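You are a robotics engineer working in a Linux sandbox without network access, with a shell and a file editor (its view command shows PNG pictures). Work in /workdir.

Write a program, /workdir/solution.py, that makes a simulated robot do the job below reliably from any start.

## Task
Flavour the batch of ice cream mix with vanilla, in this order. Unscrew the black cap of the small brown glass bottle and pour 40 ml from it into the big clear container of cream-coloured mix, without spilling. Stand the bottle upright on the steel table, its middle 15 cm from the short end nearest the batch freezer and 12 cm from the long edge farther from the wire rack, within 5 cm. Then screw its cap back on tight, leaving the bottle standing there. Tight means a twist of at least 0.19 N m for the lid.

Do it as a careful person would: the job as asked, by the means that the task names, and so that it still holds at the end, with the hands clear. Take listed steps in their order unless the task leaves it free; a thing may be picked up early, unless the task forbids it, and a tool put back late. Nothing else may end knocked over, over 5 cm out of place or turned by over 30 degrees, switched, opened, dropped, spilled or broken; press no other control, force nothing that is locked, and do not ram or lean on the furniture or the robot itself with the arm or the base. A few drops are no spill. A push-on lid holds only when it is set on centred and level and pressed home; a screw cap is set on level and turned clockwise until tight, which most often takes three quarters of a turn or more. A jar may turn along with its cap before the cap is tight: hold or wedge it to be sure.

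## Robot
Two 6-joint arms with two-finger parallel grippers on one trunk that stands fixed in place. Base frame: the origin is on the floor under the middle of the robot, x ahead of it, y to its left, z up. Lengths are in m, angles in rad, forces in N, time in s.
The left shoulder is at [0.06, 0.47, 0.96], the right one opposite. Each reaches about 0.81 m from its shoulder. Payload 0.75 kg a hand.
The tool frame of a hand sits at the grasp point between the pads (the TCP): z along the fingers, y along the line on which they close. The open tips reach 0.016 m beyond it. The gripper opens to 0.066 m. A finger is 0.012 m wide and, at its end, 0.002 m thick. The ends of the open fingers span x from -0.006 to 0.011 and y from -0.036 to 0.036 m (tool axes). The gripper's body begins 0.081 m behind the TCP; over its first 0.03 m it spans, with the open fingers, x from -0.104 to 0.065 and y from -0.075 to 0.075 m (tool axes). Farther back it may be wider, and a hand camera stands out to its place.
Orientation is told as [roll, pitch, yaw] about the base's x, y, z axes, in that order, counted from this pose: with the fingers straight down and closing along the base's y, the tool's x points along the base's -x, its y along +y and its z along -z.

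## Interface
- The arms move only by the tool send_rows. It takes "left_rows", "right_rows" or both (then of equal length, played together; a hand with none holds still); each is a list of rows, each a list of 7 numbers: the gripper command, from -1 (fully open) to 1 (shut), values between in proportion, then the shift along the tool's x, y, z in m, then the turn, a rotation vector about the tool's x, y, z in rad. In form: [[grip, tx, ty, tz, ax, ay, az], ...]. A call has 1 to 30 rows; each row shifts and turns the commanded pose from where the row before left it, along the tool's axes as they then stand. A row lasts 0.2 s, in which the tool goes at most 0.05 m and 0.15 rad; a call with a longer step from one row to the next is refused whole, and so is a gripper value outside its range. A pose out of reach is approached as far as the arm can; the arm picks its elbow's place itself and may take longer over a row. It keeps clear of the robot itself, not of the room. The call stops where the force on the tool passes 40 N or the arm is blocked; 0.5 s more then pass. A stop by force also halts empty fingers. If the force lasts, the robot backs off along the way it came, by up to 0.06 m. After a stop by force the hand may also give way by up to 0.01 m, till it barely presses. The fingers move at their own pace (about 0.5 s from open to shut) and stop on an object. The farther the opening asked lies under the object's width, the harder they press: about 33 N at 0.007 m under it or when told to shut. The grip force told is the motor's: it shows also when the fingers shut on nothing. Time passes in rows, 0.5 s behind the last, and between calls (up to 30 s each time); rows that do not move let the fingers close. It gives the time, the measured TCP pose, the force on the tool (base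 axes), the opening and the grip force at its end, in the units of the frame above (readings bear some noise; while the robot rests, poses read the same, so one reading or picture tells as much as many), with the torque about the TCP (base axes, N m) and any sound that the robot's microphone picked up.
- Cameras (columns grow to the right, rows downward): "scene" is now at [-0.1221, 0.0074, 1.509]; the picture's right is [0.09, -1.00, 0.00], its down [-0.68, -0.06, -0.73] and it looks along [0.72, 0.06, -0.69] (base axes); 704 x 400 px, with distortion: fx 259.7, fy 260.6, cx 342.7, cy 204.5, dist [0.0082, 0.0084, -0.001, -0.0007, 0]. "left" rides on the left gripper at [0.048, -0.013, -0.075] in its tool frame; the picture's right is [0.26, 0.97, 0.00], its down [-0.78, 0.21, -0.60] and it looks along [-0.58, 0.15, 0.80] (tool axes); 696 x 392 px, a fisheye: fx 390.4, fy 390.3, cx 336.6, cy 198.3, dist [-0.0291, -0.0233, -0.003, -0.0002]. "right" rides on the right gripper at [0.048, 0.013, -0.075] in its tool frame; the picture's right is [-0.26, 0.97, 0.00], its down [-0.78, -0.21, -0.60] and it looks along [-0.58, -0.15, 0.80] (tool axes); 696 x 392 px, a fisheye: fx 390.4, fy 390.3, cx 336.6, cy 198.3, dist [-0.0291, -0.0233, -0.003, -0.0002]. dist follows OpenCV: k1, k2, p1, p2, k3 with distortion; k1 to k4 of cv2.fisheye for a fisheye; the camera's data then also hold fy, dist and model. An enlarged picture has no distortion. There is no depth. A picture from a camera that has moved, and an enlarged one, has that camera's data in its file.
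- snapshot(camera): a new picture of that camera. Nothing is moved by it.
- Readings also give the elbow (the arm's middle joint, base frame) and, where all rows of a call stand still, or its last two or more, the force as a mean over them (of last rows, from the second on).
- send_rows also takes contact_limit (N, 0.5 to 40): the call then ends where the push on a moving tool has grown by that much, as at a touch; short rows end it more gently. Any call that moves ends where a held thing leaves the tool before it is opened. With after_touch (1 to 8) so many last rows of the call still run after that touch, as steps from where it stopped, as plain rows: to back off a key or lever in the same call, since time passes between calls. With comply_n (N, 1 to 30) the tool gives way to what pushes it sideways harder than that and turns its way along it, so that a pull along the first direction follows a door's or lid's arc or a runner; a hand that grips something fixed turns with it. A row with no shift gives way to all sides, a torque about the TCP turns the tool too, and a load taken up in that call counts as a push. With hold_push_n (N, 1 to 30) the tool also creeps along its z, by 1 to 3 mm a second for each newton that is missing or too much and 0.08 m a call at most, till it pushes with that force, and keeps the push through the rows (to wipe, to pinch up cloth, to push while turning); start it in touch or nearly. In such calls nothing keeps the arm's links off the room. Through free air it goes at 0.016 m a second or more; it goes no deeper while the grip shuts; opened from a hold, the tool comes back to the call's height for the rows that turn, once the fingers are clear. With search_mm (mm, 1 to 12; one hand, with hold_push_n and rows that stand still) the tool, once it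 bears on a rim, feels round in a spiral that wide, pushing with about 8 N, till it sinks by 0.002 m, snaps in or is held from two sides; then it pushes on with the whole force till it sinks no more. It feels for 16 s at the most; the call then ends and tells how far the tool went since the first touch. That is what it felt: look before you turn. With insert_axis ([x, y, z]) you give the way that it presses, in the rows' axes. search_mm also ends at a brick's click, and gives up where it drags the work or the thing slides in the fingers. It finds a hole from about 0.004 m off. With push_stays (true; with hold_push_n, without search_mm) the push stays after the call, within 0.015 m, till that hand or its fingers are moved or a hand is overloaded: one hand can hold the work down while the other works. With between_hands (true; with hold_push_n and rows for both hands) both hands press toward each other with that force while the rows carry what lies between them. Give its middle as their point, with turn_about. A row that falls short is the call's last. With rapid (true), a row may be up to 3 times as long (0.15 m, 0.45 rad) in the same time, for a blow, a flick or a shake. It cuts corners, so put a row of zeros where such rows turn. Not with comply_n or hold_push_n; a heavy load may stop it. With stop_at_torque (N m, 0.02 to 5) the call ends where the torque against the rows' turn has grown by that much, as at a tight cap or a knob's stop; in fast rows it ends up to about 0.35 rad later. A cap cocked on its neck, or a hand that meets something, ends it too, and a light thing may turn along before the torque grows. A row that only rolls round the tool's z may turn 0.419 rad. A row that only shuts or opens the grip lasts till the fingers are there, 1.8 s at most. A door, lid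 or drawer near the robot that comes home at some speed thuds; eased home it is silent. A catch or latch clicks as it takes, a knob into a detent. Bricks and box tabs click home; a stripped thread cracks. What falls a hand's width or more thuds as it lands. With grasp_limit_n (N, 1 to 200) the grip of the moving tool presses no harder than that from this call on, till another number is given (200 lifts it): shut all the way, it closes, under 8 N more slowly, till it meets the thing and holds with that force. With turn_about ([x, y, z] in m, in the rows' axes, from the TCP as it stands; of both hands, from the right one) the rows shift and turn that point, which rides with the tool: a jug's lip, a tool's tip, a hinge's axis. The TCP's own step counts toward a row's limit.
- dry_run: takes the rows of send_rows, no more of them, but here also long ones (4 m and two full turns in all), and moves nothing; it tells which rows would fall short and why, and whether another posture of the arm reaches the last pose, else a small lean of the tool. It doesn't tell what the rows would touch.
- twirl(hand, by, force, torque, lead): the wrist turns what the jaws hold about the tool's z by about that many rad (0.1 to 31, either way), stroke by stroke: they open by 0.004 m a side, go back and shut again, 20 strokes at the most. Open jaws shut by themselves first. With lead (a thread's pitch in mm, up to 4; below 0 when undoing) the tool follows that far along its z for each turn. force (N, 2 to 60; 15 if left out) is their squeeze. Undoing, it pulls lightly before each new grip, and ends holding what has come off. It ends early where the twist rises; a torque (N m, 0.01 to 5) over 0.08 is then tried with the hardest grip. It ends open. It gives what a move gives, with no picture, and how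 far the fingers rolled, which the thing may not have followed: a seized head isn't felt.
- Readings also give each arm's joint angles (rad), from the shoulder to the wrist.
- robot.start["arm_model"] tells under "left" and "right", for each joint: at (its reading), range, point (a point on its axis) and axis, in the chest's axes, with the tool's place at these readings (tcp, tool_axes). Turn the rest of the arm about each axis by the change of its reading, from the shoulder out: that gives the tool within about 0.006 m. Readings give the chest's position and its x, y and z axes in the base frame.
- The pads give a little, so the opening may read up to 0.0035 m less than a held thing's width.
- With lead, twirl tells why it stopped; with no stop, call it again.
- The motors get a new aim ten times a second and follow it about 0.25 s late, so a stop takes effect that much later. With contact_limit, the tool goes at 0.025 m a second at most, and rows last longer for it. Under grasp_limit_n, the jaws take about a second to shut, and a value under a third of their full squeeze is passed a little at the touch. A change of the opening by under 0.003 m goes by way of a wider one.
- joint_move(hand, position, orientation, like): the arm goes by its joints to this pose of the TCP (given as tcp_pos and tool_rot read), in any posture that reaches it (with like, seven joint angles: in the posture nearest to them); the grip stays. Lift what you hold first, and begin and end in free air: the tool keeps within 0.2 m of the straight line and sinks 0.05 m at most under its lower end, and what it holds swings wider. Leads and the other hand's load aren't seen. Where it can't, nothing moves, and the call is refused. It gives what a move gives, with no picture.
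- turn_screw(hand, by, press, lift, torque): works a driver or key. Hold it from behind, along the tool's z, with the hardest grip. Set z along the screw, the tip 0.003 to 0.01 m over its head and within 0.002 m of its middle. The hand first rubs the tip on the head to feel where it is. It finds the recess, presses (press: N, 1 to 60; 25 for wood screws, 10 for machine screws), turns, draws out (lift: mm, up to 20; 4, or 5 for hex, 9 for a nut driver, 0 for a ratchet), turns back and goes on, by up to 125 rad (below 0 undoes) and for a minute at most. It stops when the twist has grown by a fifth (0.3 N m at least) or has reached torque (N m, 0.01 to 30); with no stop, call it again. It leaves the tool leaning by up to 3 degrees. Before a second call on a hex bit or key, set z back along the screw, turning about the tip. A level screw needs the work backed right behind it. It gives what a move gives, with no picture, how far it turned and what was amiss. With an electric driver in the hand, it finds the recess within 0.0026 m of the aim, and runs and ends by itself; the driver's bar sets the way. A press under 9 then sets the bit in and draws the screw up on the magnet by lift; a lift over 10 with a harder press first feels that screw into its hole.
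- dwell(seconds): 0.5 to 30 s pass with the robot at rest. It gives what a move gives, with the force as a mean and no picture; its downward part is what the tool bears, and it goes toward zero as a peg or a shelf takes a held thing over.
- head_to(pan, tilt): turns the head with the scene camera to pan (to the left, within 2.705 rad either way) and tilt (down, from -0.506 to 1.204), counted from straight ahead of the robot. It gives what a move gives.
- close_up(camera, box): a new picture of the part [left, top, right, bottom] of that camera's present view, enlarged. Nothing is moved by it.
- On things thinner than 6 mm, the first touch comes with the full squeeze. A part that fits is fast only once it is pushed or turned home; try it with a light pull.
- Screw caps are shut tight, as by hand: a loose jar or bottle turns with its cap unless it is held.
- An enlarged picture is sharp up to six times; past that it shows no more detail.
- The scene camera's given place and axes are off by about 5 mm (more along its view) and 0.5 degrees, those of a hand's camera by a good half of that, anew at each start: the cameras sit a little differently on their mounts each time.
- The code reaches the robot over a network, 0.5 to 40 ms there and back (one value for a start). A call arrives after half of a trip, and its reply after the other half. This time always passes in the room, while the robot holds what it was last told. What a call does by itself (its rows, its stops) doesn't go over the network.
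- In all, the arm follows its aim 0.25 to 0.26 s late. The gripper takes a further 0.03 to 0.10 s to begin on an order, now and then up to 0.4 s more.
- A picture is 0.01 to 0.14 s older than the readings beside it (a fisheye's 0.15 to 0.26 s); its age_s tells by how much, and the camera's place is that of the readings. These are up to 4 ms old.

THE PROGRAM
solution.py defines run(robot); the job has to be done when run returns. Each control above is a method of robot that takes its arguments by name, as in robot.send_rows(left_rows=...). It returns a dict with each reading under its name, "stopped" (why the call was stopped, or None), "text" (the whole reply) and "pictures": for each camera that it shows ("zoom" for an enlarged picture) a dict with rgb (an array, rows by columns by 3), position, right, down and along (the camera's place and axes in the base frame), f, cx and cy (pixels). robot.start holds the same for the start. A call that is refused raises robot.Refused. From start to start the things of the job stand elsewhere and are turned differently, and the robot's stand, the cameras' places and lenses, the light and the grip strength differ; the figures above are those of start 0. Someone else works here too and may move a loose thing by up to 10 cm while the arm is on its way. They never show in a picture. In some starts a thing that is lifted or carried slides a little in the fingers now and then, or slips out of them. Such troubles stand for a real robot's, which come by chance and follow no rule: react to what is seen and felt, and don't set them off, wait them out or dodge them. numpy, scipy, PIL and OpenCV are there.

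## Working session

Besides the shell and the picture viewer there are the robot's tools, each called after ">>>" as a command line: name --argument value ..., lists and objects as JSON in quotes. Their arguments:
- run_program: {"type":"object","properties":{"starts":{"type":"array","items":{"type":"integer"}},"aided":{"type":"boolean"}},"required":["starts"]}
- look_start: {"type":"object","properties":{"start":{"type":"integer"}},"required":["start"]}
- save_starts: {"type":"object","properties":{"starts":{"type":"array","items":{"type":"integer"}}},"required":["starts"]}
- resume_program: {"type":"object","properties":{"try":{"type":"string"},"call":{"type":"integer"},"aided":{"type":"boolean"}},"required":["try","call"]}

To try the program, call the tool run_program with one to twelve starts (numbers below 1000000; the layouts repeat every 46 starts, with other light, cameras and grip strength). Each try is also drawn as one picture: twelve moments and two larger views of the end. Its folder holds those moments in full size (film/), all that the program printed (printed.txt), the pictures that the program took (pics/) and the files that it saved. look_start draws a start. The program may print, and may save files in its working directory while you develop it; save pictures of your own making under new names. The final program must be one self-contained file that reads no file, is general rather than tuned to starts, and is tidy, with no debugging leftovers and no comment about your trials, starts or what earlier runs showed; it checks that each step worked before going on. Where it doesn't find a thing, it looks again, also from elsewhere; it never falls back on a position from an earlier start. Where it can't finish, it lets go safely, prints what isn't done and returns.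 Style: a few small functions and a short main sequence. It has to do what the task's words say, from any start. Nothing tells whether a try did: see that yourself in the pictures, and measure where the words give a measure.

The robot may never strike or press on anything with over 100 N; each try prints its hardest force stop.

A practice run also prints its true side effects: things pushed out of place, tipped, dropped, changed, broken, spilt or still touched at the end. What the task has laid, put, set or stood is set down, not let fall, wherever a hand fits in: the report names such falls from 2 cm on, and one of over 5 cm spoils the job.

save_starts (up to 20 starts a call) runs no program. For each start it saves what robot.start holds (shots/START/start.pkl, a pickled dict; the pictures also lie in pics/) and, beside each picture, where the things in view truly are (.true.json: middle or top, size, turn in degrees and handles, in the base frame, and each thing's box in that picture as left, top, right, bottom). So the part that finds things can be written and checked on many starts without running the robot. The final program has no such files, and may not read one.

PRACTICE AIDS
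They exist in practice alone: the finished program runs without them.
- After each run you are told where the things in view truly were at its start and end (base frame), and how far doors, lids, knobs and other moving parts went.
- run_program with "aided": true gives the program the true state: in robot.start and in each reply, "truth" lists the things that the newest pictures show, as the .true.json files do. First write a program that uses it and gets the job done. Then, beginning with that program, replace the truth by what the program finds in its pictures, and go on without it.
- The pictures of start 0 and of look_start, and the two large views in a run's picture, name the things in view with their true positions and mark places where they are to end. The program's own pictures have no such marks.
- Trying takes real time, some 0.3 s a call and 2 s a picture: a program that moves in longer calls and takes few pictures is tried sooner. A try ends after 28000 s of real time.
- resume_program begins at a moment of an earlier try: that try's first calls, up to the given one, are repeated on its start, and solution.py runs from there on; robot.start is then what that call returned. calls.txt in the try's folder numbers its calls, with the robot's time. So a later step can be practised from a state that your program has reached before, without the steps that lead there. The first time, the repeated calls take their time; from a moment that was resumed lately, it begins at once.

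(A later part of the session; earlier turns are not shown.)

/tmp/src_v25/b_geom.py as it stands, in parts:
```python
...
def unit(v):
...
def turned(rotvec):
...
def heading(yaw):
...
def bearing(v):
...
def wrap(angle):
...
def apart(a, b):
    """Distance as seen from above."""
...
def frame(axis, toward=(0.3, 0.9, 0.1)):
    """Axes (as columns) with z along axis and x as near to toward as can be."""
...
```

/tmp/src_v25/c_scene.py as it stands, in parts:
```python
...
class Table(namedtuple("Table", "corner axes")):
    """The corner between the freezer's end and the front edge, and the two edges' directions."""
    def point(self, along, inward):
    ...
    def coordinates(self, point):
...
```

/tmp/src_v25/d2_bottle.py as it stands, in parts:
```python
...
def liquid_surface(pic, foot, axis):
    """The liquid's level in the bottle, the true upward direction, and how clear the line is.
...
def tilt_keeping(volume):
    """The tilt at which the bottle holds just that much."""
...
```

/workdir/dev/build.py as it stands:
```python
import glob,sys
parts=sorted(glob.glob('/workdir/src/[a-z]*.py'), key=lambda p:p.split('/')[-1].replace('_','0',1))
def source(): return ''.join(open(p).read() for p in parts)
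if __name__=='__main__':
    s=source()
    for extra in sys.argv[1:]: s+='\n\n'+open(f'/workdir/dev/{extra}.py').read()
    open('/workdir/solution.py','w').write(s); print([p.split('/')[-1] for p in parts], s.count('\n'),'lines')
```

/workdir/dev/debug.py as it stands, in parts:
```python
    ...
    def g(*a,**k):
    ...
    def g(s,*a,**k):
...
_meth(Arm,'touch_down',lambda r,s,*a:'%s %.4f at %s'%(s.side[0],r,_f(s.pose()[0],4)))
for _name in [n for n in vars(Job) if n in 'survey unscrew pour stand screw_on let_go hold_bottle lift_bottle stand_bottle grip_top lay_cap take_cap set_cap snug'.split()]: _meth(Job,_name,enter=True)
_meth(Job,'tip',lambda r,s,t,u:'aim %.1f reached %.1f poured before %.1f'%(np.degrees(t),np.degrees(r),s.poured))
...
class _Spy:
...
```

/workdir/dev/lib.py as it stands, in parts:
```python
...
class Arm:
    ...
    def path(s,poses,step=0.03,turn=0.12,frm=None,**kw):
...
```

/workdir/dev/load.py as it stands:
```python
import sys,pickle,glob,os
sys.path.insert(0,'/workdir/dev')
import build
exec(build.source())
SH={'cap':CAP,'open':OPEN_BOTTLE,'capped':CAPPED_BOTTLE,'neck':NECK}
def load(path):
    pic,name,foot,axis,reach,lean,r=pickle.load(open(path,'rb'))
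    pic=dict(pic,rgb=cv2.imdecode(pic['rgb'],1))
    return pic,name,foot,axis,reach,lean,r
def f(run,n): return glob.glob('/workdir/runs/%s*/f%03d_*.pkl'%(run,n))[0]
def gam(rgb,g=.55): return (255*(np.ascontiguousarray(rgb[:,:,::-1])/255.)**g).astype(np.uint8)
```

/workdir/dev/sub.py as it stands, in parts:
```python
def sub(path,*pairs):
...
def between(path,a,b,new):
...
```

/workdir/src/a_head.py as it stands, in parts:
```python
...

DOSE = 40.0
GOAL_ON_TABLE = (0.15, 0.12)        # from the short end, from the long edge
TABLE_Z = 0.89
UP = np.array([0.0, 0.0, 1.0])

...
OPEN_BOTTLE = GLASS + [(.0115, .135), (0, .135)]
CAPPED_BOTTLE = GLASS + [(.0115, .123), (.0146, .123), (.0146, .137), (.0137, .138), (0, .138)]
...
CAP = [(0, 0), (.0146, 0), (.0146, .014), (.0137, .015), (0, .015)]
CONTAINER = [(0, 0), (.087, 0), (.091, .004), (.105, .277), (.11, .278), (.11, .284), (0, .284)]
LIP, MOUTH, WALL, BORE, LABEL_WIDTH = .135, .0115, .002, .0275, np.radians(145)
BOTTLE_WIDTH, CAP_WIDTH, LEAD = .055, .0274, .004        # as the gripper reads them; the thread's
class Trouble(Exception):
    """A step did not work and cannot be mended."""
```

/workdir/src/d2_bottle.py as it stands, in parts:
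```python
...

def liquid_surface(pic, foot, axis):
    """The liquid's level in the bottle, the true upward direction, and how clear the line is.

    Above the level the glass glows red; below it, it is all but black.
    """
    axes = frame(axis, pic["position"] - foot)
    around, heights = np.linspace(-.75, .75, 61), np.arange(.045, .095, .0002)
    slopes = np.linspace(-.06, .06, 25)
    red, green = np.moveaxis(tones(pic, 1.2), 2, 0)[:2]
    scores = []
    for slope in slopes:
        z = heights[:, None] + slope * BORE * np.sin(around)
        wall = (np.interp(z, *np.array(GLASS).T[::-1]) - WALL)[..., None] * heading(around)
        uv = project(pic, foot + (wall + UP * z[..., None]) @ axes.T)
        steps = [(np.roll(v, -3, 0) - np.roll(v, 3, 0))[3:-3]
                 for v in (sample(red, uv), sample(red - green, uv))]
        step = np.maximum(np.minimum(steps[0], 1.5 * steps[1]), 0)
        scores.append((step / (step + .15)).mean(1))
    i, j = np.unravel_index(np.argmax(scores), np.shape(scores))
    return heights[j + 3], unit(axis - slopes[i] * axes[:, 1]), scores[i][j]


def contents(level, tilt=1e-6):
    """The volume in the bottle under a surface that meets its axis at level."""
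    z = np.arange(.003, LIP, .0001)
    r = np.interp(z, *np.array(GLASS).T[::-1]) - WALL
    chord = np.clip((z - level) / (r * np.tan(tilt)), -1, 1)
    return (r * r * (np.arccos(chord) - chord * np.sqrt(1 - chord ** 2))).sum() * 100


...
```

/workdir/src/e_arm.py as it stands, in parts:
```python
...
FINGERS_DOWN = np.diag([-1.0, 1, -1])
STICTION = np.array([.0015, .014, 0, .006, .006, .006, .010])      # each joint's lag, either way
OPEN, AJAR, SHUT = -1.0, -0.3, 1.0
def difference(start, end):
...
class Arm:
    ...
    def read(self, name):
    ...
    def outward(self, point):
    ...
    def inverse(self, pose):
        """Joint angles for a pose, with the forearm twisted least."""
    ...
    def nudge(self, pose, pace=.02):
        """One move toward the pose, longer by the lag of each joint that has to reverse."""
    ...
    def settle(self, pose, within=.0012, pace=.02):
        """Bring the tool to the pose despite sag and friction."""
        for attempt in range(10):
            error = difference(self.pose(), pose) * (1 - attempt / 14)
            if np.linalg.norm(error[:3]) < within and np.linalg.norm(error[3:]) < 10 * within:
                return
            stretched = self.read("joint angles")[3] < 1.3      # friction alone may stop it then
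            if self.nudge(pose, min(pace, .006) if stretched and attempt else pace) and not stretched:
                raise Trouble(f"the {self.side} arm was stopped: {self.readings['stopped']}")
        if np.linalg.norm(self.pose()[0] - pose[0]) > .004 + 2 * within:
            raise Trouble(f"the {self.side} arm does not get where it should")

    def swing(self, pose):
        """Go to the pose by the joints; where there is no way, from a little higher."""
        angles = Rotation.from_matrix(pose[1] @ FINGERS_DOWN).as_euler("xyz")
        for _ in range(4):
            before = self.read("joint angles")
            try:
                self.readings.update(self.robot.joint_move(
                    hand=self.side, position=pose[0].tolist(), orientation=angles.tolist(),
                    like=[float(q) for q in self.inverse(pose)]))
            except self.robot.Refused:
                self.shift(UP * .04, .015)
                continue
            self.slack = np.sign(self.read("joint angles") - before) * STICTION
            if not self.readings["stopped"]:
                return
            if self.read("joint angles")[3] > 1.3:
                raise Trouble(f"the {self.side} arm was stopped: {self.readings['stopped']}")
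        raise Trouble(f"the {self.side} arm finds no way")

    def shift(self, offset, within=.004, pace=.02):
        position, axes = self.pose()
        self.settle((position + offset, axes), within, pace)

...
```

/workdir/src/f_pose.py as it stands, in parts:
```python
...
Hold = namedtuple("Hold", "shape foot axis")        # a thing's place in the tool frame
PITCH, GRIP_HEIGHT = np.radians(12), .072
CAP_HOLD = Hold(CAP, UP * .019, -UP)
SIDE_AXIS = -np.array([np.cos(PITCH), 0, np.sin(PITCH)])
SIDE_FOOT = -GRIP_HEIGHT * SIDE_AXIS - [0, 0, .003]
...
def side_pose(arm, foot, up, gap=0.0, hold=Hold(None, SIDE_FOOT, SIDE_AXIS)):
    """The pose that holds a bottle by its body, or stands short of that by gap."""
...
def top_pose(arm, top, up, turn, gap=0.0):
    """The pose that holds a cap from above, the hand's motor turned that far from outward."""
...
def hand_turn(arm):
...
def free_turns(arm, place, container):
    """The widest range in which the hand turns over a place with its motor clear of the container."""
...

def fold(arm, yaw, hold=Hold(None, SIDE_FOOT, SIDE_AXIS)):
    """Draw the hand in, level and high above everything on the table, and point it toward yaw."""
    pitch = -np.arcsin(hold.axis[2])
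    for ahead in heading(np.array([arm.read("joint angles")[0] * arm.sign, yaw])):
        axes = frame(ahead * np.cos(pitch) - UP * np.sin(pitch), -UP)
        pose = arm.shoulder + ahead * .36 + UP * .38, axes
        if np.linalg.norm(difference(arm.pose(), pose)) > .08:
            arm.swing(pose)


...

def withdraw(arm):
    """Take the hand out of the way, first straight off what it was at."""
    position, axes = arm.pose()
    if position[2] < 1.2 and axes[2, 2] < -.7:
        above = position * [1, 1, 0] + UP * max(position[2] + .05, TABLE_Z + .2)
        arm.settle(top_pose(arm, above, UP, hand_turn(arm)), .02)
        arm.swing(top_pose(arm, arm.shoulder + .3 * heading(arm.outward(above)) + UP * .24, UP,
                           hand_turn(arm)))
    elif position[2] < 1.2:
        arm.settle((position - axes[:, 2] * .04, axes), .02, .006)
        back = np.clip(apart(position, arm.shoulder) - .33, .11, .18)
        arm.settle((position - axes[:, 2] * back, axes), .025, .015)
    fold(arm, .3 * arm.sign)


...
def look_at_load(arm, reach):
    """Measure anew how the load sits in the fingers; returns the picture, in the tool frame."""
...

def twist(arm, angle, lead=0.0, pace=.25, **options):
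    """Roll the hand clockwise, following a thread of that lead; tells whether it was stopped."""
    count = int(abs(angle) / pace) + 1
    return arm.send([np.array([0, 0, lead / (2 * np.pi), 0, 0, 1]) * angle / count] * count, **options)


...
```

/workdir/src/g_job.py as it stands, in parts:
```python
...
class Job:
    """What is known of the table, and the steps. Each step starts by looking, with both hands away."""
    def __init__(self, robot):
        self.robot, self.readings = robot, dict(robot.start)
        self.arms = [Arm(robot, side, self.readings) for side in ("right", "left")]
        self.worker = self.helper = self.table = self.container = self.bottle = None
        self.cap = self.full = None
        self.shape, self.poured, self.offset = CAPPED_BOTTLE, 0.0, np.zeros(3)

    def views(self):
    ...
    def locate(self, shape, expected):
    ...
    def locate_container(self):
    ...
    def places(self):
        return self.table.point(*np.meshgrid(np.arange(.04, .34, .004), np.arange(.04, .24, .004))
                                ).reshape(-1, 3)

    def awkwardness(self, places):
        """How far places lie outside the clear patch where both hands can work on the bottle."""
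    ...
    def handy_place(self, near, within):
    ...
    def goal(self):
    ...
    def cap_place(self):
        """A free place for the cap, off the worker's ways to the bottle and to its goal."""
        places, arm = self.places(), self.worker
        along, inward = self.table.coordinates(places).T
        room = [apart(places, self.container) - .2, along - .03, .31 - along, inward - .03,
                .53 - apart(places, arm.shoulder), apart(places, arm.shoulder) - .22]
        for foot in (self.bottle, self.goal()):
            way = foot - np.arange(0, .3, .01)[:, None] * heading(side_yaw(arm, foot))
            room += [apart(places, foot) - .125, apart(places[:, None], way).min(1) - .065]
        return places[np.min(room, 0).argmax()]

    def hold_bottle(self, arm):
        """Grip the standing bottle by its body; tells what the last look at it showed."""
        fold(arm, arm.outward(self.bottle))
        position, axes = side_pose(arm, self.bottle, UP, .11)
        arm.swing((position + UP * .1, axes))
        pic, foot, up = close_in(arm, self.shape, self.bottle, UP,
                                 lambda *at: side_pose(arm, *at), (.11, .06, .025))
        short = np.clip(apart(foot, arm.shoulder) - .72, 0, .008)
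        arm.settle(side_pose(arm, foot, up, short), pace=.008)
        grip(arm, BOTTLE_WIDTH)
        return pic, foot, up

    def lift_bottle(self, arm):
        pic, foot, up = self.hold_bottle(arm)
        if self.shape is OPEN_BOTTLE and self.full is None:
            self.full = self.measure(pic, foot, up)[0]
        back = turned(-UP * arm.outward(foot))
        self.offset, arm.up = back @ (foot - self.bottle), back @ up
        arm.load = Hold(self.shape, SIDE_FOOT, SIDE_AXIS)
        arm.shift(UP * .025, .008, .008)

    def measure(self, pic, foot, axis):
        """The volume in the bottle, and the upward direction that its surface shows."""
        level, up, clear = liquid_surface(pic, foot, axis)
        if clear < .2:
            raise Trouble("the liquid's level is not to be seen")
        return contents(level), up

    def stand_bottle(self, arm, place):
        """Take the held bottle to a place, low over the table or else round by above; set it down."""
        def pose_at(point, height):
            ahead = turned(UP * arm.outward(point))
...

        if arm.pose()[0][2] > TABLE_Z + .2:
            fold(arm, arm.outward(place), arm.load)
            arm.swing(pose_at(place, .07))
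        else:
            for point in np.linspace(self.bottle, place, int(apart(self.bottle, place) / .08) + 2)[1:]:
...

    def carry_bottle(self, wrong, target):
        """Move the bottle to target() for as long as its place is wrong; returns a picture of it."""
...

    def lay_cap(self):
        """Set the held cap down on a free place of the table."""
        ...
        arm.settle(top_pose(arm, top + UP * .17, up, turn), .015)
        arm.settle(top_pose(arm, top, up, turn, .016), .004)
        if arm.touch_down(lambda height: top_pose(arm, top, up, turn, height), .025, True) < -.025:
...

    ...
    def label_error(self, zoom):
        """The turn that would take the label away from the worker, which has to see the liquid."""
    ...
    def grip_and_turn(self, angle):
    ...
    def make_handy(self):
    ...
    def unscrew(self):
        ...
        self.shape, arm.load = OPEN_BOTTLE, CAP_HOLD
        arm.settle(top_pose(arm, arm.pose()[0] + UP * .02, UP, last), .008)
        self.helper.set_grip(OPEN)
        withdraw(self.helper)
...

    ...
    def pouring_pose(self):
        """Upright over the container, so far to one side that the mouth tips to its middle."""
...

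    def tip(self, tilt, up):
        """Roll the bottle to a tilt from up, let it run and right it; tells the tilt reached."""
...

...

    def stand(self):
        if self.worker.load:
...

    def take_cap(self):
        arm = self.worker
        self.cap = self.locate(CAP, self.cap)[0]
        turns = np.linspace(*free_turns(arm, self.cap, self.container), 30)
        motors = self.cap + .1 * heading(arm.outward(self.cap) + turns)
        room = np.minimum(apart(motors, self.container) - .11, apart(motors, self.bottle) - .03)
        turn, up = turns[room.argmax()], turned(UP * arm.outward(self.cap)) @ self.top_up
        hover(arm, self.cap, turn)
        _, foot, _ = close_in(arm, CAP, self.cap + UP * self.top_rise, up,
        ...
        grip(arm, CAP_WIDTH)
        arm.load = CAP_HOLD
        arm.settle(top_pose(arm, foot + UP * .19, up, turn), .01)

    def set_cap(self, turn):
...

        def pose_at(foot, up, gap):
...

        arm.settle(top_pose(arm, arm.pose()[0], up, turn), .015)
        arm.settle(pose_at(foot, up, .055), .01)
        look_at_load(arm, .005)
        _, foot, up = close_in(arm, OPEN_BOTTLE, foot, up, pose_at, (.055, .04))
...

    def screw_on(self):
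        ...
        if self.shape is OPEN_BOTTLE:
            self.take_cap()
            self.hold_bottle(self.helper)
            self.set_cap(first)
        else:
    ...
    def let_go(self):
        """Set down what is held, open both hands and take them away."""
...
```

```bash
cd /workdir; python3 - <<'E'
exec(open('/workdir/dev/load.py').read())
L=pickle.load(open('dev/layouts.pkl','rb'))
print(type(L)); 
items=L.items() if isinstance(L,dict) else enumerate(L)
S={'r':np.array([.06,-.47,.96]),'l':np.array([.06,.47,.96])}
for k,v in items:
    c,ax,b,co,yaw=v
    t=Table(np.array(c),np.array(ax)); g=t.point(.15,.12)
    w=min(S,key=lambda s:apart(g,S[s])); h='r' if w=='l' else 'l'
    print(k,w,'goal %.2f/%.2f'%(apart(g,S[w]),apart(g,S[h])),'bottle %.2f/%.2f'%(apart(np.array(b),S[w]),apart(np.array(b),S[h])),'cont %.2f/%.2f'%(apart(np.array(co),S[w]),apart(np.array(co),S[h])),'uv',np.round(t.coordinates(np.array(b)),2),np.round(t.coordinates(np.array(co)),2),'edge %.0f'%np.degrees(bearing(ax[1])),np.round(g[:2],2))
E
```

```text
<class 'dict'>
0 r goal 0.47/0.64 bottle 0.58/0.49 cont 0.61/0.74 uv [0.3  0.09] [0.16 0.32] edge 0 [ 0.35 -0.1 ]
1 r goal 0.39/0.74 bottle 0.43/0.65 cont 0.55/0.88 uv [0.23 0.09] [0.1  0.33] edge 0 [ 0.35 -0.21]
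2 r goal 0.44/0.75 bottle 0.58/0.52 cont 0.63/0.77 uv [0.39 0.06] [0.25 0.28] edge 0 [ 0.41 -0.2 ]
3 r goal 0.40/0.73 bottle 0.45/0.60 cont 0.62/0.79 uv [0.26 0.06] [0.22 0.35] edge 0 [ 0.35 -0.2 ]
4 l goal 0.50/0.59 bottle 0.34/0.74 cont 0.62/0.78 uv [0.33 0.08] [0.22 0.35] edge 1 [0.34 0.05]
5 r goal 0.54/0.64 bottle 0.67/0.61 cont 0.62/0.90 uv [0.27 0.1 ] [0.18 0.39] edge -44 [ 0.42 -0.06]
6 l goal 0.51/0.59 bottle 0.51/0.66 cont 0.61/0.79 uv [0.19 0.18] [0.24 0.34] edge 1 [0.35 0.04]
7 l goal 0.51/0.59 bottle 0.42/0.63 cont 0.61/0.82 uv [0.21 0.07] [0.26 0.36] edge 0 [0.34 0.05]
8 r goal 0.40/0.72 bottle 0.49/0.63 cont 0.62/0.80 uv [0.26 0.14] [0.21 0.36] edge 0 [ 0.35 -0.19]
9 l goal 0.51/0.60 bottle 0.52/0.62 cont 0.62/0.82 uv [0.16 0.14] [0.26 0.36] edge 0 [0.35 0.05]
10 l goal 0.50/0.60 bottle 0.35/0.69 cont 0.61/0.80 uv [0.29 0.05] [0.24 0.35] edge 0 [0.35 0.06]
11 r goal 0.36/0.78 bottle 0.49/0.55 cont 0.58/0.83 uv [0.37 0.05] [0.21 0.34] edge 0 [ 0.35 -0.25]
12 l goal 0.51/0.60 bottle 0.37/0.70 cont 0.60/0.82 uv [0.29 0.06] [0.27 0.35] edge 1 [0.36 0.05]
13 r goal 0.54/0.65 bottle 0.79/0.61 cont 0.64/0.87 uv [0.4  0.08] [0.21 0.35] edge -44 [ 0.42 -0.07]
14 l goal 0.51/0.59 bottle 0.32/0.73 cont 0.58/0.81 uv [0.33 0.05] [0.27 0.33] edge 0 [0.35 0.05]
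15 r goal 0.40/0.74 bottle 0.45/0.65 cont 0.58/0.86 uv [0.24 0.09] [0.14 0.34] edge 0 [ 0.37 -0.2 ]
16 r goal 0.46/0.72 bottle 0.48/0.59 cont 0.58/0.86 uv [0.26 0.03] [0.1 0.3] edge 0 [ 0.4  -0.17]
17 r goal 0.43/0.69 bottle 0.63/0.51 cont 0.60/0.83 uv [0.37 0.15] [0.13 0.35] edge 0 [ 0.35 -0.15]
18 r goal 0.54/0.65 bottle 0.65/0.61 cont 0.63/0.89 uv [0.26 0.09] [0.19 0.36] edge -43 [ 0.43 -0.07]
19 r goal 0.40/0.72 bottle 0.40/0.70 cont 0.62/0.78 uv [0.17 0.11] [0.22 0.35] edge 0 [ 0.34 -0.19]
20 r goal 0.36/0.78 bottle 0.47/0.58 cont 0.61/0.84 uv [0.34 0.05] [0.23 0.36] edge 0 [ 0.35 -0.25]
21 l goal 0.50/0.66 bottle 0.40/0.68 cont 0.63/0.87 uv [0.2  0.04] [0.24 0.35] edge 0 [0.4 0.1]
22 r goal 0.54/0.66 bottle 0.63/0.60 cont 0.60/0.87 uv [0.24 0.08] [0.18 0.34] edge -44 [ 0.43 -0.08]
23 l goal 0.42/0.70 bottle 0.37/0.67 cont 0.59/0.88 uv [0.15 0.05] [0.21 0.37] edge 0 [0.35 0.16]
24 r goal 0.43/0.69 bottle 0.48/0.58 cont 0.59/0.80 uv [0.26 0.07] [0.15 0.32] edge 1 [ 0.36 -0.16]
25 l goal 0.50/0.60 bottle 0.36/0.71 cont 0.59/0.81 uv [0.29 0.07] [0.25 0.34] edge 1 [0.35 0.06]
26 r goal 0.36/0.77 bottle 0.53/0.61 cont 0.61/0.80 uv [0.35 0.15] [0.25 0.35] edge 0 [ 0.35 -0.25]
27 r goal 0.40/0.73 bottle 0.53/0.55 cont 0.59/0.91 uv [0.34 0.09] [0.1  0.37] edge 0 [ 0.36 -0.2 ]
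28 l goal 0.50/0.60 bottle 0.47/0.64 cont 0.60/0.81 uv [0.19 0.13] [0.25 0.34] edge 1 [0.35 0.06]
29 r goal 0.42/0.68 bottle 0.64/0.43 cont 0.62/0.78 uv [0.42 0.09] [0.18 0.35] edge 0 [ 0.34 -0.15]
30 r goal 0.37/0.78 bottle 0.55/0.54 cont 0.60/0.82 uv [0.4 0.1] [0.24 0.35] edge 0 [ 0.35 -0.25]
31 r goal 0.35/0.94 bottle 0.42/0.73 cont 0.59/0.95 uv [0.37 0.1 ] [0.26 0.35] edge 1 [ 0.4 -0.4]
32 l goal 0.51/0.59 bottle 0.36/0.75 cont 0.60/0.79 uv [0.33 0.1 ] [0.24 0.33] edge 0 [0.35 0.05]
33 r goal 0.56/0.65 bottle 0.70/0.58 cont 0.62/0.88 uv [0.29 0.06] [0.17 0.35] edge -45 [ 0.44 -0.06]
```

```bash
cd /workdir; cat dev/x_res.py; sed -n '136,146p' runs/030_start0/calls.txt | cut -c1-160; python3 -c "
import json;d=json.load(open('shots/0/pics/'+[f for f in __import__('os').listdir('shots/0/pics') if 'scene.true' in f][0]))
for t in (d if isinstance(d,list) else d.get('things',d)):
    if 'vanil' in t['name'] or 'mix' in t['name']: print(t)"
```

```text
def run(robot):
    robot=_Spy(robot); rd=dict(robot.start)
    st=dict(robot.start); st['pictures']={s:robot.snapshot(camera=s)['pictures'][s] for s in('right',)}
    class R:
        start=st
        def __getattr__(s,n): return getattr(robot,n)
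    arm=Arm(R(),'right',rd); arm.grip=SHUT
    def st_(tag): print(tag,'d %.3f'%apart(arm.pose()[0],arm.shoulder),_f(arm.pose()[0],4),'q',_f(arm.read('joint angles'),2),'F',arm.read('contact_force'))
    st_('start')
    p,a=arm.pose()
    def go(back,dz):
        try: Arm.swing(arm,(p+UP*dz-back*heading(arm.outward(p)),a))
        except (Trouble,robot.Refused) as e: print('!!',str(e)[:60])
        st_('back %.3f dz %.3f'%(back,dz))
    for back,dz in ((0,.04),(.03,.04),(.06,.04),(0,.04),(-.02,.04),(.0,.04),(-.03,.04),(-.025,.04),(-.02,.04),(.05,.04)): go(back,dz)
136 180.0 s send_rows
137 181.0 s send_rows
138 182.1 s send_rows
139 183.7 s send_rows
140 184.9 s send_rows
141 187.0 s joint_move
142 188.3 s joint_move
143 188.3 s snapshot
144 190.2 s joint_move
145 191.2 s send_rows
146 192.3 s send_rows
{'name': 'vanilla extract bottle', 'centre': [0.321, 0.051, 0.957], 'size': [0.059, 0.059, 0.135], 'yaw': -145.0, 'tilt': 0, 'foot_top_z': [0.89, 1.025], 'box': [331, 227, 354, 264]}
{'name': 'clear mix container', 'centre': [0.545, -0.095, 1.032], 'size': [0.218, 0.245, 0.284], 'yaw': 95.0, 'tilt': 0, 'foot_top_z': [0.89, 1.174], 'box': [362, 111, 446, 224]}
```

```bash
cd /workdir; cat > dev/x_spill.py <<'E'
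def run(robot):
    robot=_Spy(robot); rd=dict(robot.start)
    import pickle
    st=dict(robot.start); st['pictures']=pickle.load(open('/workdir/shots/0/start.pkl','rb'))['pictures']
    class R:
        start=st
        def __getattr__(s,n): return getattr(robot,n)
    job=Job(R()); job.readings.update(rd); _R['job']=job
    arm=job.worker=job.arms[0]; arm.grip=SHUT
    arm.load=Hold(OPEN_BOTTLE,SIDE_FOOT,SIDE_AXIS); arm.up=turned(-UP*1.11)@unit([.017,-.007,1])
    job.container=np.array([.06,-.47,.89])+.6*heading(1.15)
    pose=job.pouring_pose(); arm.swing((pose[0]+UP*.03,pose[1])); arm.settle(pose,.006)
    def see():
        pic=look_at_load(arm,.005); liquid_surface(pic,*arm.load[1:])
        robot.snapshot(camera='scene'); return pic
    see(); pose=job.pouring_pose(); arm.settle(pose,.003); see()
    up=arm.pose()[1].T@turned(UP*arm.outward(pose[0]))@arm.up
    for t in (72,74,75,76,77,78,78.5,79,79.5,80):
        up=unit(arm.pose()[1].T@turned(UP*arm.outward(pose[0]))@arm.up)
        job.tip(np.radians(t),up); arm.settle(pose,.006); see()
    for p in (-.06,.06,0):
        arm.settle((pose[0],pose[1]@turned([0,p,0])),.003); see()
E
python3 dev/build.py debug x_spill
```

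```text
['a_head.py', 'b_geom.py', 'c_scene.py', 'd_fit.py', 'd2_bottle.py', 'e_arm.py', 'f_pose.py', 'g_job.py'] 1233 lines
```

>>> resume_program --try "030_start0" --call 142 --aided true

```text
start 0: the program ran to its end; ended at 329 s after 99 calls; force stops 0; side effects: spilled 42 ml or g; vanilla extract is still touched; something was spilt; picture: runs/031_start0/film.png
truly, at the start (base frame, m): vanilla extract bottle middle [0.321, 0.051, 0.957], turned -145.0 degrees; clear mix container middle [0.545, -0.095, 1.032], turned 95.0 degrees; big white pail middle [0.45, 0.421, 1.007], turned -20.0 degrees; tall white ice cream tub middle [0.45, 0.421, 1.027], turned -90.0 degrees; white tasting spoon middle [0.471, 0.661, 0.951], turned -50.0 degrees; soap pump middle [0.479, 0.2, 1.066], slid to -0.0 (shut 0.0, open 0.013); white tasting spoon middle [0.48, 0.678, 0.946], turned -58.0 degrees; caramel-stained tasting spoon middle [0.491, 0.686, 0.943], turned -66.0 degrees; tub of tasting spoons middle [0.49, 0.688, 0.946], turned -90.0 degrees; lilac hand soap middle [0.475, 0.203, 0.965], turned 2.0 degrees; lid middle [0.321, 0.051, 1.021], turned -145.0 degrees; lid middle [0.745, 0.528, 1.183], turned -80.0 degrees
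truly, at the end (base frame, m): vanilla extract bottle middle [0.354, 0.035, 1.269], turned 161.0 degrees; clear mix container middle [0.545, -0.095, 1.032], turned 95.0 degrees; soap pump middle [0.479, 0.2, 1.066], slid to -0.0 (shut 0.0, open 0.013); big white pail middle [0.45, 0.421, 1.007], turned -20.0 degrees; tall white ice cream tub middle [0.45, 0.421, 1.027], turned -90.0 degrees; lilac hand soap middle [0.475, 0.203, 0.965], turned 2.0 degrees; lid middle [0.745, 0.528, 1.183], turned -80.0 degrees
truly, parts that move: soap pump slides from 0 (shut) to 13 (open) mm: -0 at the start, -0 to -0 on the way, -0 at the end
t [0.0702, -0.0005, 0.0131] d mm [-0.0, 0.1, -0.0] axis [-0.971, 0.007, -0.239]
[304.0 #75]   liquid_surface level 0.0682 up [-0.971, 0.012, -0.239] clear 0.51 vol 155.0
        TRUE vanilla [0.354, 0.032, 1.274] yaw 161.0 tilt 1
        TRUE clear m [0.545, -0.095, 1.032] yaw 95.0 tilt 0
[306.9 #77]   twist -1.28 -> turn 1.50 z 1.2804 T -0.01 w 0.0552 
[308.7 #78]   twist -0.15 -> turn 1.53 z 1.2805 T -0.05 w 0.0552 
[314.9 #80]   twist 1.43 -> turn -0.09 z 1.2822 T 0.04 w 0.0552 
[314.9 #80]   tip aim 80.0 reached 79.0 poured before 0.0 (4)
[316.0 #81]   settle r [0.354, 0.041, 1.274] err [0.9, 0.0, -2.6] [-0.4, 0.4, -0.1] q [1.05, 0.15, 0.0, 1.17, -0.0, 0.49, 0.02] F10 (1)
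[317.0 #83]   fit 12 look_at_load open q 0.90 foot [0.0701, -0.0005, 0.0131] d mm [-0.1, -0.0, 0.1] axis [-0.971, 0.007, -0.241]
[317.0 #83]   liquid_surface level 0.0672 up [-0.97, 0.002, -0.242] clear 0.47 vol 152.6
        TRUE vanilla [0.355, 0.035, 1.266] yaw 161.0 tilt 1
        TRUE clear m [0.545, -0.095, 1.032] yaw 95.0 tilt 0
        TRUE lid [0.367, -0.213, 0.897] yaw -133.0 tilt 0
[319.8 #86]   settle r [0.354, 0.041, 1.274] err [-2.2, 0.8, 1.0] [0.1, -0.2, 0.6] q [1.05, 0.13, 0.0, 1.24, 0.02, 0.38, -0.0] F24 (2)
[320.8 #88]   fit 13 look_at_load open q 0.90 foot [0.0701, -0.0006, 0.013] d mm [-0.0, -0.1, -0.2] axis [-0.971, 0.008, -0.238]
[320.8 #88]   liquid_surface level 0.0688 up [-0.971, 0.008, -0.238] clear 0.51 vol 156.4
        TRUE vanilla [0.352, 0.036, 1.27] yaw 162.0 tilt 3
        TRUE clear m [0.545, -0.095, 1.032] yaw 95.0 tilt 0
[323.6 #91]   settle r [0.354, 0.041, 1.274] err [-0.8, 0.4, -0.1] [0.1, 0.6, 0.1] q [1.05, 0.18, 0.0, 1.09, 0.01, 0.6, 0.02] F25 (2)
[324.7 #93]   fit 14 look_at_load open q 0.85 foot [0.0704, -0.0005, 0.013] d mm [0.3, 0.1, 0.0] axis [-0.971, 0.007, -0.238]
[324.7 #93]   liquid_surface level 0.0656 up [-0.97, -0.027, -0.242] clear 0.47 vol 148.8
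        TRUE vanilla [0.353, 0.035, 1.269] yaw 161.0 tilt 4
        TRUE clear m [0.545, -0.095, 1.032] yaw 95.0 tilt 0
[327.3 #96]   settle r [0.354, 0.041, 1.274] err [0.3, 0.4, -0.1] [0.1, -0.3, -0.1] q [1.05, 0.15, 0.0, 1.17, -0.01, 0.48, 0.03] F25 (2)
[328.4 #98]   fit 15 look_at_load open q 0.90 foot [0.0703, -0.0005, 0.0131] d mm [-0.0, -0.0, 0.1] axis [-0.971, 0.008, -0.239]
[328.4 #98]   liquid_surface level 0.0676 up [-0.971, 0.013, -0.239] clear 0.46 vol 153.6
        TRUE vanilla [0.354, 0.035, 1.269] yaw 161.0 tilt 0
        TRUE clear m [0.545, -0.095, 1.032] yaw 95.0 tilt 0
```

```bash
cd /workdir; ./show 031_start0 "tip aim|liquid_s|TRUE van" | cut -c1-110
```

```text
[193.5 #5]   liquid_surface level 0.0856 up [-0.972, -0.002, -0.235] clear 0.26 vol 196.3
        TRUE vanilla [0.353, 0.035, 1.269] yaw 162.0 tilt 1
[197.8 #11]   liquid_surface level 0.0846 up [-0.971, -0.007, -0.238] clear 0.31 vol 194.0
        TRUE vanilla [0.355, 0.035, 1.269] yaw 161.0 tilt 1
[208.1 #16]   tip aim 72.0 reached 71.2 poured before 0.0 (4)
[209.1 #18]   liquid_surface level 0.0844 up [-0.971, -0.007, -0.239] clear 0.40 vol 193.5
        TRUE vanilla [0.356, 0.036, 1.268] yaw 161.0 tilt 1
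[219.4 #23]   tip aim 74.0 reached 73.6 poured before 0.0 (4)
[220.4 #25]   liquid_surface level 0.0842 up [-0.971, -0.006, -0.239] clear 0.42 vol 193.0
        TRUE vanilla [0.355, 0.037, 1.267] yaw 161.0 tilt 1
[231.0 #30]   tip aim 75.0 reached 74.3 poured before 0.0 (4)
[232.0 #32]   liquid_surface level 0.0840 up [-0.971, -0.006, -0.24] clear 0.42 vol 192.5
        TRUE vanilla [0.355, 0.038, 1.267] yaw 161.0 tilt 1
[242.7 #37]   tip aim 76.0 reached 75.7 poured before 0.0 (4)
[243.8 #39]   liquid_surface level 0.0792 up [-0.971, -0.002, -0.239] clear 0.49 vol 181.2
        TRUE vanilla [0.356, 0.038, 1.265] yaw 161.0 tilt 1
[254.5 #44]   tip aim 77.0 reached 76.3 poured before 0.0 (4)
[255.5 #46]   liquid_surface level 0.0764 up [-0.971, -0.002, -0.238] clear 0.54 vol 174.5
        TRUE vanilla [0.355, 0.039, 1.265] yaw 161.0 tilt 1
[266.4 #51]   tip aim 78.0 reached 77.4 poured before 0.0 (4)
[267.4 #53]   liquid_surface level 0.0748 up [-0.971, -0.008, -0.24] clear 0.54 vol 170.7
        TRUE vanilla [0.356, 0.038, 1.264] yaw 161.0 tilt 2
[278.3 #58]   tip aim 78.5 reached 77.8 poured before 0.0 (4)
[280.5 #61]   liquid_surface level 0.0738 up [-0.971, 0.008, -0.239] clear 0.52 vol 168.3
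        TRUE vanilla [0.355, 0.036, 1.268] yaw 161.0 tilt 1
[291.1 #66]   tip aim 79.0 reached 78.9 poured before 0.0 (4)
[292.2 #68]   liquid_surface level 0.0696 up [-0.971, 0.008, -0.239] clear 0.50 vol 158.3
        TRUE vanilla [0.356, 0.033, 1.271] yaw 161.0 tilt 0
[302.9 #73]   tip aim 79.5 reached 79.1 poured before 0.0 (4)
[304.0 #75]   liquid_surface level 0.0682 up [-0.971, 0.012, -0.239] clear 0.51 vol 155.0
        TRUE vanilla [0.354, 0.032, 1.274] yaw 161.0 tilt 1
[314.9 #80]   tip aim 80.0 reached 79.0 poured before 0.0 (4)
[317.0 #83]   liquid_surface level 0.0672 up [-0.97, 0.002, -0.242] clear 0.47 vol 152.6
        TRUE vanilla [0.355, 0.035, 1.266] yaw 161.0 tilt 1
[320.8 #88]   liquid_surface level 0.0688 up [-0.971, 0.008, -0.238] clear 0.51 vol 156.4
        TRUE vanilla [0.352, 0.036, 1.27] yaw 162.0 tilt 3
[324.7 #93]   liquid_surface level 0.0656 up [-0.97, -0.027, -0.242] clear 0.47 vol 148.8
        TRUE vanilla [0.353, 0.035, 1.269] yaw 161.0 tilt 4
[328.4 #98]   liquid_surface level 0.0676 up [-0.971, 0.013, -0.239] clear 0.46 vol 153.6
        TRUE vanilla [0.354, 0.035, 1.269] yaw 161.0 tilt 0
```

```bash
cd /workdir; python3 - <<'E'
import sys; sys.path.insert(0,'dev')
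from sub import *
sub('src/a_head.py','.135, .0115, .002, .0275,','.135, .0115, .0015, .028,',
 'TABLE_Z = 0.89\n','SOAP_ON_TABLE = (0.45, 0.25)        # the nearest of the things that are not to be touched\nTABLE_Z = 0.89\n')
sub('src/d2_bottle.py','def liquid_surface(pic, foot, axis):','def liquid_surface(pic, foot, axis, lowest, highest):',
 'np.arange(.045, .095, .0002)','np.arange(lowest - .0006, highest + .0006, .0002)')
between('src/e_arm.py','    def swing(self, pose):','    def shift(',
'''    def swing(self, pose, like=None):
        """Go to the pose by the joints, in a posture that suits like; failing that, straight."""
        angles = Rotation.from_matrix(pose[1] @ FINGERS_DOWN).as_euler("xyz")
        before = self.read("joint angles")
        try:
            self.readings.update(self.robot.joint_move(
                hand=self.side, position=pose[0].tolist(), orientation=angles.tolist(),
                like=[float(q) for q in self.inverse(like or pose)]))
        except self.robot.Refused:
            return self.settle(pose, .02)
        self.slack = np.sign(self.read("joint angles") - before) * STICTION
        if self.readings["stopped"]:
            self.check_stop()
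            self.settle(pose, .02, .01)

    def stretched(self):
        return self.read("joint angles")[3] < 1.3

    def check_stop(self):
        """A stop means trouble, except in a stretched arm: its friction alone reads as a push."""
        if not self.stretched() or self.load and self.read("grip_width") < .02:
            raise Trouble(f"the {self.side} arm was stopped: {self.readings['stopped']}")

''')
sub('src/e_arm.py','''            stretched = self.read("joint angles")[3] < 1.3      # friction alone may stop it then
            if self.nudge(pose, min(pace, .006) if stretched and attempt else pace) and not stretched:
                raise Trouble(f"the {self.side} arm was stopped: {self.readings['stopped']}")
''','''            if self.nudge(pose, min(pace, .006) if attempt and self.stretched() else pace):
                self.check_stop()
''')
between('src/f_pose.py','def fold(','def withdraw(',
'''def unskewed(arm, pose):
    """A level pose turned to point away from the shoulder: only so may a load be swung."""
    return pose[0], turned(UP * wrap(arm.outward(pose[0]) - bearing(pose[1][:, 2]))) @ pose[1]


def fold(arm, yaw):
    """Draw the hand in, level and high above everything on the table, and point it toward yaw."""
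    pitch = -np.arcsin(arm.load.axis[2]) if arm.load else PITCH
    if arm.load:
        arm.settle(unskewed(arm, arm.pose()), .01)
    for ahead in heading(np.array([arm.read("joint angles")[0] * arm.sign, yaw])):
        axes = frame(ahead * np.cos(pitch) - UP * np.sin(pitch), -UP)
        pose = arm.shoulder + ahead * .36 + UP * .38, axes
        if np.linalg.norm(difference(arm.pose(), pose)) > .08:
            arm.swing(pose)


def above(arm, place, turn):
    """The pose over a place in which the hand's body clears the container's rim."""
    return top_pose(arm, place * [1, 1, 0] + UP * (TABLE_Z + .22), UP, turn)


def hover(arm, place, turn):
    """Bring the hand, fingers down, to well above a place."""
    if arm.load:
        arm.settle(above(arm, arm.pose()[0], hand_turn(arm)), .015)
        twist(arm, hand_turn(arm) - turn, pace=.35)
        arm.settle(above(arm, place, turn), .015)
    else:
        fold(arm, arm.outward(place))
        near = arm.shoulder + .3 * heading(arm.outward(place)) + UP * .2
        arm.swing(top_pose(arm, near, UP, turn))
        arm.swing(above(arm, place, turn))


''')
sub('src/f_pose.py','''        above = position * [1, 1, 0] + UP * max(position[2] + .05, TABLE_Z + .2)
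        arm.settle(top_pose(arm, above, UP, hand_turn(arm)), .02)
        arm.swing(top_pose(arm, arm.shoulder + .3 * heading(arm.outward(above)) + UP * .24, UP,
                           hand_turn(arm)))
''','''        if position[2] < TABLE_Z + .2:
            arm.settle(above(arm, position, hand_turn(arm)), .02)
        near = arm.shoulder + .3 * heading(arm.outward(position)) + UP * .24
        arm.swing(top_pose(arm, near, UP, hand_turn(arm)))
''')
sub('src/g_job.py','''along - .03, .31 - along, inward - .03,
''','''along - .03, inward - .03,
                apart(places, self.table.point(*SOAP_ON_TABLE)) - .17,
''','np.arange(.04, .34, .004)','np.arange(.04, .44, .004)',
'''        position, axes = side_pose(arm, self.bottle, UP, .11)
        arm.swing((position + UP * .1, axes))
''','''        arm.swing(side_pose(arm, self.bottle + UP * .1, UP, .11), side_pose(arm, self.bottle, UP))
''',
'''        if self.shape is OPEN_BOTTLE and self.full is None:
            self.full = self.measure(pic, foot, up)[0]
''','''        if self.shape is OPEN_BOTTLE and not self.tipped:
            self.full = self.level = read_level(pic, foot, up, .05, .095)[0]
''',
'''            fold(arm, arm.outward(place), arm.load)
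            arm.swing(pose_at(place, .07))
''','''            fold(arm, arm.outward(place))
            arm.swing(unskewed(arm, pose_at(place, .07)))
''',
'''        self.cap = self.full = None
        self.shape, self.poured, self.offset = CAPPED_BOTTLE, 0.0, np.zeros(3)
''','''        self.cap = self.full = self.level = None
        self.shape, self.tipped, self.poured, self.offset = CAPPED_BOTTLE, False, 0.0, np.zeros(3)
''')
between('src/g_job.py','    def measure(','    def stand_bottle(','')
between('src/g_job.py','    def lay_cap(','        arm.settle(top_pose(arm, top, up, turn, .016)',
'''    def roomy_turn(self, place):
        """The hand's turn over a place that keeps its motor farthest from container and bottle."""
        turns = np.linspace(*free_turns(self.worker, place, self.container), 30)
        motors = place + .1 * heading(self.worker.outward(place) + turns)
        room = [apart(motors, self.container) - .11, apart(motors, self.bottle) - .03,
                apart(motors, self.table.point(*SOAP_ON_TABLE)) - .04]
        return turns[np.min(room, 0).argmax()]

    def lay_cap(self):
        """Set the held cap down on a free place of the table."""
        arm, place = self.worker, self.cap_place()
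        turn, up = self.roomy_turn(place), turned(UP * arm.outward(place)) @ self.top_up
        top = place + UP * (.015 + self.top_rise)
        hover(arm, place, turn)
''')
between('src/g_job.py','    def tip(','    def stand(self)',
'''    def over_container(self):
        """Bring the held bottle upright over the container, and look that this is still there."""
        arm = self.worker
        for _ in range(5):
            self.locate_container()
            pose = self.pouring_pose()
            error = difference(arm.pose(), pose)
            if np.linalg.norm(error[:3]) < .015:
                return arm.settle((arm.pose()[0], pose[1]), .002)
            if np.linalg.norm(error[:3]) > .05:
                arm.swing((pose[0] + UP * .03, pose[1]))
            arm.settle(pose, .006)
        raise Trouble("the bottle does not get over the container")

    def gauge(self):
        """Read how much has been poured; tells the upward direction, or None after a slide."""
        arm = self.worker
        for _ in range(2):
            self.over_container()
            axis, pic = arm.load.axis, look_at_load(arm, .005)
            if has_slid(arm.load):
                return None
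            if np.linalg.norm(arm.load.axis - axis) < .015:
                break
        drop = .02 if self.tipped else .002
        self.level, up = read_level(pic, *arm.load[1:], self.level - drop, self.level + .002)
        if not self.tipped:
            self.full = self.level = (self.full + self.level) / 2
        self.poured = contents(self.full) - contents(self.level)
        return arm.pose()[1] @ up

    def tip(self, tilt, up):
        """Roll the bottle to a tilt from up, let it run and right it; tells the tilt reached."""
        arm, self.tipped = self.worker, True
        rolls = np.arange(0, 1.7, .002) * -arm.sign
        rises = turned(rolls[:, None] * UP) @ arm.load.axis @ arm.pose()[1].T @ up
        roll = rolls[np.argmin(np.abs(rises - np.cos(tilt)))]
        if twist(arm, roll + arm.sign * .15, pace=.15) or twist(arm, -arm.sign * .15, pace=.03):
            arm.settle(self.pouring_pose(), .01)
            raise Trouble("the bottle was stopped while tipping")
        self.readings.update(self.robot.dwell(seconds=3))
        reached = np.arccos(arm.pose()[1] @ arm.load.axis @ up)
        twist(arm, -roll, pace=.15)
        return reached

    def dose(self):
        """Pour in ever smaller portions, for as long as the bottle sits well in the fingers."""
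        up, lag = self.gauge(), 0.0
        for _ in range(14):
            if up is None or self.poured > ENOUGH:
                return
            left, before = contents(self.level), self.poured
            reached = self.tip(tilt_keeping(left - (DOSE - before) * .55) + lag, up)
            if self.gauge() is None:
                return
            late = reached - tilt_keeping(contents(self.level))
            lag = late if self.poured - before > 1.5 else max(lag, late) + .005
            if lag > .12:
                break
        raise Trouble("the vanilla does not run as it should")

    def pour(self):
        arm = self.worker
        for _ in range(5):
            if self.poured > ENOUGH:
                return
            if arm.load:
                self.stand_bottle(arm, self.goal())
            zoom = self.carry_bottle(lambda: not .3 < apart(self.bottle, arm.shoulder) < .68, self.goal)
            if abs(self.label_error(zoom)) > 1.1:
                self.grip_and_turn(self.label_error(self.make_handy()))
                self.let_go()
            self.lift_bottle(arm)
            fold(arm, arm.outward(self.container))
            self.dose()
        raise Trouble("the bottle keeps sliding in the fingers")

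''')
between('src/g_job.py','    def take_cap(','        hover(arm, self.cap, turn)',
'''    def take_cap(self):
        arm = self.worker
        self.cap = self.locate(CAP, self.cap)[0]
        turn, up = self.roomy_turn(self.cap), turned(UP * arm.outward(self.cap)) @ self.top_up
''')
sub('src/g_job.py','''        arm.load = CAP_HOLD
        arm.settle(top_pose(arm, foot + UP * .19, up, turn), .01)
''','''        arm.load = CAP_HOLD
''','''        arm.settle(top_pose(arm, arm.pose()[0], up, turn), .015)
        arm.settle(pose_at(foot, up, .055), .01)
''','''        arm.settle(pose_at(foot, up, .055), .01)
''','''            self.take_cap()
''','''            self.take_cap()
            hover(arm, self.bottle, first)
''',
'''        arm.settle(top_pose(arm, arm.pose()[0] + UP * .02, UP, last), .008)
''','''        arm.settle(top_pose(arm, arm.pose()[0] + UP * .02, UP, last), .008)
''')
sub('src/a_head.py','DOSE = 40.0\n','DOSE, ENOUGH = 40.0, 38.0\n')
sub('src/d2_bottle.py','def contents(','''def read_level(pic, foot, axis, lowest, highest):
    level, up, clear = liquid_surface(pic, foot, axis, lowest, highest)
    if clear < .2:
        raise Trouble("the liquid's level is not to be seen")
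    return level, up


def contents(''')
sub('src/f_pose.py','def twist(','''def has_slid(hold):
    """Whether the bottle sits so far from its place in the fingers that its level cannot be read."""
    return np.linalg.norm(hold.axis - SIDE_AXIS) > .1 or np.linalg.norm(hold.foot - SIDE_FOOT) > .008


def twist(''')
E
python3 - <<'E'
exec(open('/workdir/dev/load.py').read())
L=pickle.load(open('/workdir/dev/layouts.pkl','rb'))
class A(Arm):
    def __init__(s,side): s.side=side; s.sign=1 if side=='right' else -1; s.shoulder=np.array([.06,-.47*s.sign,.96])
for k,(c,ax,b,co,yaw) in L.items():
    j=Job.__new__(Job); j.table=Table(np.array(c),np.array(ax)); j.container=np.array(co); j.bottle=np.array(b); j.bottle[2]=j.container[2]=.89
    g=j.table.point(.15,.12); j.worker,j.helper=sorted([A('right'),A('left')],key=lambda a:apart(g,a.shoulder))
    mv=j.awkwardness(j.bottle)>.02
    if mv: j.bottle=j.handy_place(j.bottle,1)
    p=j.cap_place(); G=j.goal(); w,h=j.worker.shoulder,j.helper.shoulder
    ch=min(apart(np.linspace(p,x,30),j.container).min() for x in(j.bottle,G))
    print(k,j.worker.side[0],'M' if mv else '-','b',np.round(j.table.coordinates(j.bottle),2),'%.2f/%.2f'%(apart(j.bottle,w),apart(j.bottle,h)),'G %.2f/%.2f'%(apart(G,w),apart(G,h)),'cap',np.round(j.table.coordinates(p),2),'d %.2f'%apart(p,w),'to b %.2f G %.2f'%(apart(p,j.bottle),apart(p,G)),'chord %.2f'%ch)
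E
```

```text
0 r M b [0.23 0.06] 0.50/0.54 G 0.45/0.63 cap [0.04 0.15] d 0.41 to b 0.21 G 0.13 chord 0.20
1 r - b [0.23 0.09] 0.43/0.65 G 0.39/0.73 cap [0.36 0.04] d 0.52 to b 0.14 G 0.22 chord 0.22
2 r M b [0.3  0.05] 0.50/0.59 G 0.42/0.74 cap [0.05 0.2 ] d 0.46 to b 0.29 G 0.14 chord 0.17
3 r - b [0.26 0.06] 0.45/0.60 G 0.40/0.72 cap [0.05 0.22] d 0.42 to b 0.26 G 0.14 chord 0.21
4 l M b [0.3 0.1] 0.37/0.72 G 0.50/0.59 cap [0.44 0.05] d 0.24 to b 0.14 G 0.29 chord 0.24
5 r M b [0.11 0.13] 0.50/0.66 G 0.52/0.65 cap [0.04 0.24] d 0.44 to b 0.13 G 0.14 chord 0.21
6 l M b [0.18 0.13] 0.50/0.62 G 0.50/0.59 cap [0.44 0.06] d 0.26 to b 0.27 G 0.28 chord 0.22
7 l - b [0.21 0.07] 0.42/0.63 G 0.50/0.59 cap [0.41 0.06] d 0.27 to b 0.20 G 0.27 chord 0.26
8 r - b [0.26 0.14] 0.49/0.63 G 0.40/0.72 cap [0.05 0.22] d 0.42 to b 0.23 G 0.14 chord 0.19
9 l M b [0.17 0.13] 0.50/0.62 G 0.50/0.60 cap [0.42 0.06] d 0.27 to b 0.26 G 0.27 chord 0.25
10 l M b [0.27 0.06] 0.37/0.68 G 0.50/0.60 cap [0.42 0.06] d 0.26 to b 0.15 G 0.28 chord 0.25
11 r M b [0.3  0.05] 0.43/0.61 G 0.38/0.75 cap [0.05 0.18] d 0.37 to b 0.28 G 0.14 chord 0.21
12 l - b [0.29 0.06] 0.37/0.70 G 0.50/0.60 cap [0.44 0.06] d 0.26 to b 0.15 G 0.28 chord 0.25
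13 r M b [0.12 0.12] 0.50/0.66 G 0.51/0.66 cap [0.04 0.23] d 0.44 to b 0.13 G 0.14 chord 0.21
14 l M b [0.3  0.08] 0.37/0.71 G 0.50/0.59 cap [0.44 0.05] d 0.26 to b 0.14 G 0.29 chord 0.24
15 r - b [0.24 0.09] 0.45/0.65 G 0.40/0.74 cap [0.36 0.04] d 0.53 to b 0.13 G 0.22 chord 0.22
16 r - b [0.26 0.03] 0.48/0.59 G 0.45/0.70 cap [0.04 0.08] d 0.36 to b 0.22 G 0.12 chord 0.21
17 r M b [0.26 0.1 ] 0.50/0.57 G 0.43/0.68 cap [0.04 0.17] d 0.40 to b 0.24 G 0.12 chord 0.20
18 r M b [0.11 0.09] 0.50/0.64 G 0.52/0.66 cap [0.04 0.22] d 0.44 to b 0.14 G 0.13 chord 0.21
19 r - b [0.17 0.11] 0.40/0.70 G 0.40/0.72 cap [0.32 0.06] d 0.50 to b 0.16 G 0.18 chord 0.24
20 r M b [0.3  0.05] 0.43/0.62 G 0.37/0.76 cap [0.06 0.21] d 0.40 to b 0.29 G 0.15 chord 0.22
21 l - b [0.2  0.04] 0.40/0.68 G 0.50/0.67 cap [0.36 0.06] d 0.32 to b 0.16 G 0.22 chord 0.24
22 r M b [0.12 0.1 ] 0.50/0.64 G 0.51/0.66 cap [0.04 0.2 ] d 0.43 to b 0.13 G 0.12 chord 0.19
23 l - b [0.15 0.05] 0.37/0.67 G 0.42/0.70 cap [0.32 0.08] d 0.27 to b 0.17 G 0.18 chord 0.26
24 r - b [0.26 0.07] 0.48/0.58 G 0.42/0.68 cap [0.04 0.15] d 0.38 to b 0.23 G 0.13 chord 0.20
25 l - b [0.29 0.07] 0.36/0.71 G 0.50/0.61 cap [0.44 0.05] d 0.25 to b 0.14 G 0.29 chord 0.24
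26 r M b [0.3  0.14] 0.48/0.64 G 0.38/0.75 cap [0.06 0.22] d 0.41 to b 0.25 G 0.16 chord 0.19
27 r M b [0.3  0.09] 0.50/0.58 G 0.40/0.73 cap [0.04 0.18] d 0.39 to b 0.27 G 0.13 chord 0.20
28 l - b [0.19 0.13] 0.47/0.64 G 0.50/0.60 cap [0.44 0.06] d 0.25 to b 0.25 G 0.29 chord 0.22
29 r M b [0.29 0.06] 0.50/0.53 G 0.43/0.68 cap [0.04 0.2 ] d 0.41 to b 0.28 G 0.14 chord 0.20
30 r M b [0.3 0.1] 0.46/0.63 G 0.38/0.75 cap [0.06 0.21] d 0.40 to b 0.27 G 0.15 chord 0.20
31 r M b [0.33 0.06] 0.37/0.75 G 0.36/0.92 cap [0.06 0.24] d 0.46 to b 0.32 G 0.15 chord 0.20
32 l M b [0.3 0.1] 0.38/0.72 G 0.50/0.60 cap [0.44 0.05] d 0.25 to b 0.14 G 0.29 chord 0.23
33 r M b [0.1  0.09] 0.51/0.63 G 0.53/0.66 cap [0.04 0.21] d 0.45 to b 0.13 G 0.12 chord 0.20
```

```bash
cd /workdir; sed -i 's/np.arange(.04, .44, .004)/np.arange(.04, .41, .004)/' src/g_job.py; python3 dev/mont.py /tmp/m.png 2 700 shots/20/pics/000_scene.png shots/31/pics/000_scene.png shots/13/pics/000_scene.png shots/14/pics/000_scene.png; sed -i "s/set_cap snug'.split/set_cap snug dose'.split/" dev/debug.py; python3 dev/build.py debug
```

```text
['a_head.py', 'b_geom.py', 'c_scene.py', 'd_fit.py', 'd2_bottle.py', 'e_arm.py', 'f_pose.py', 'g_job.py'] 1271 lines
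```

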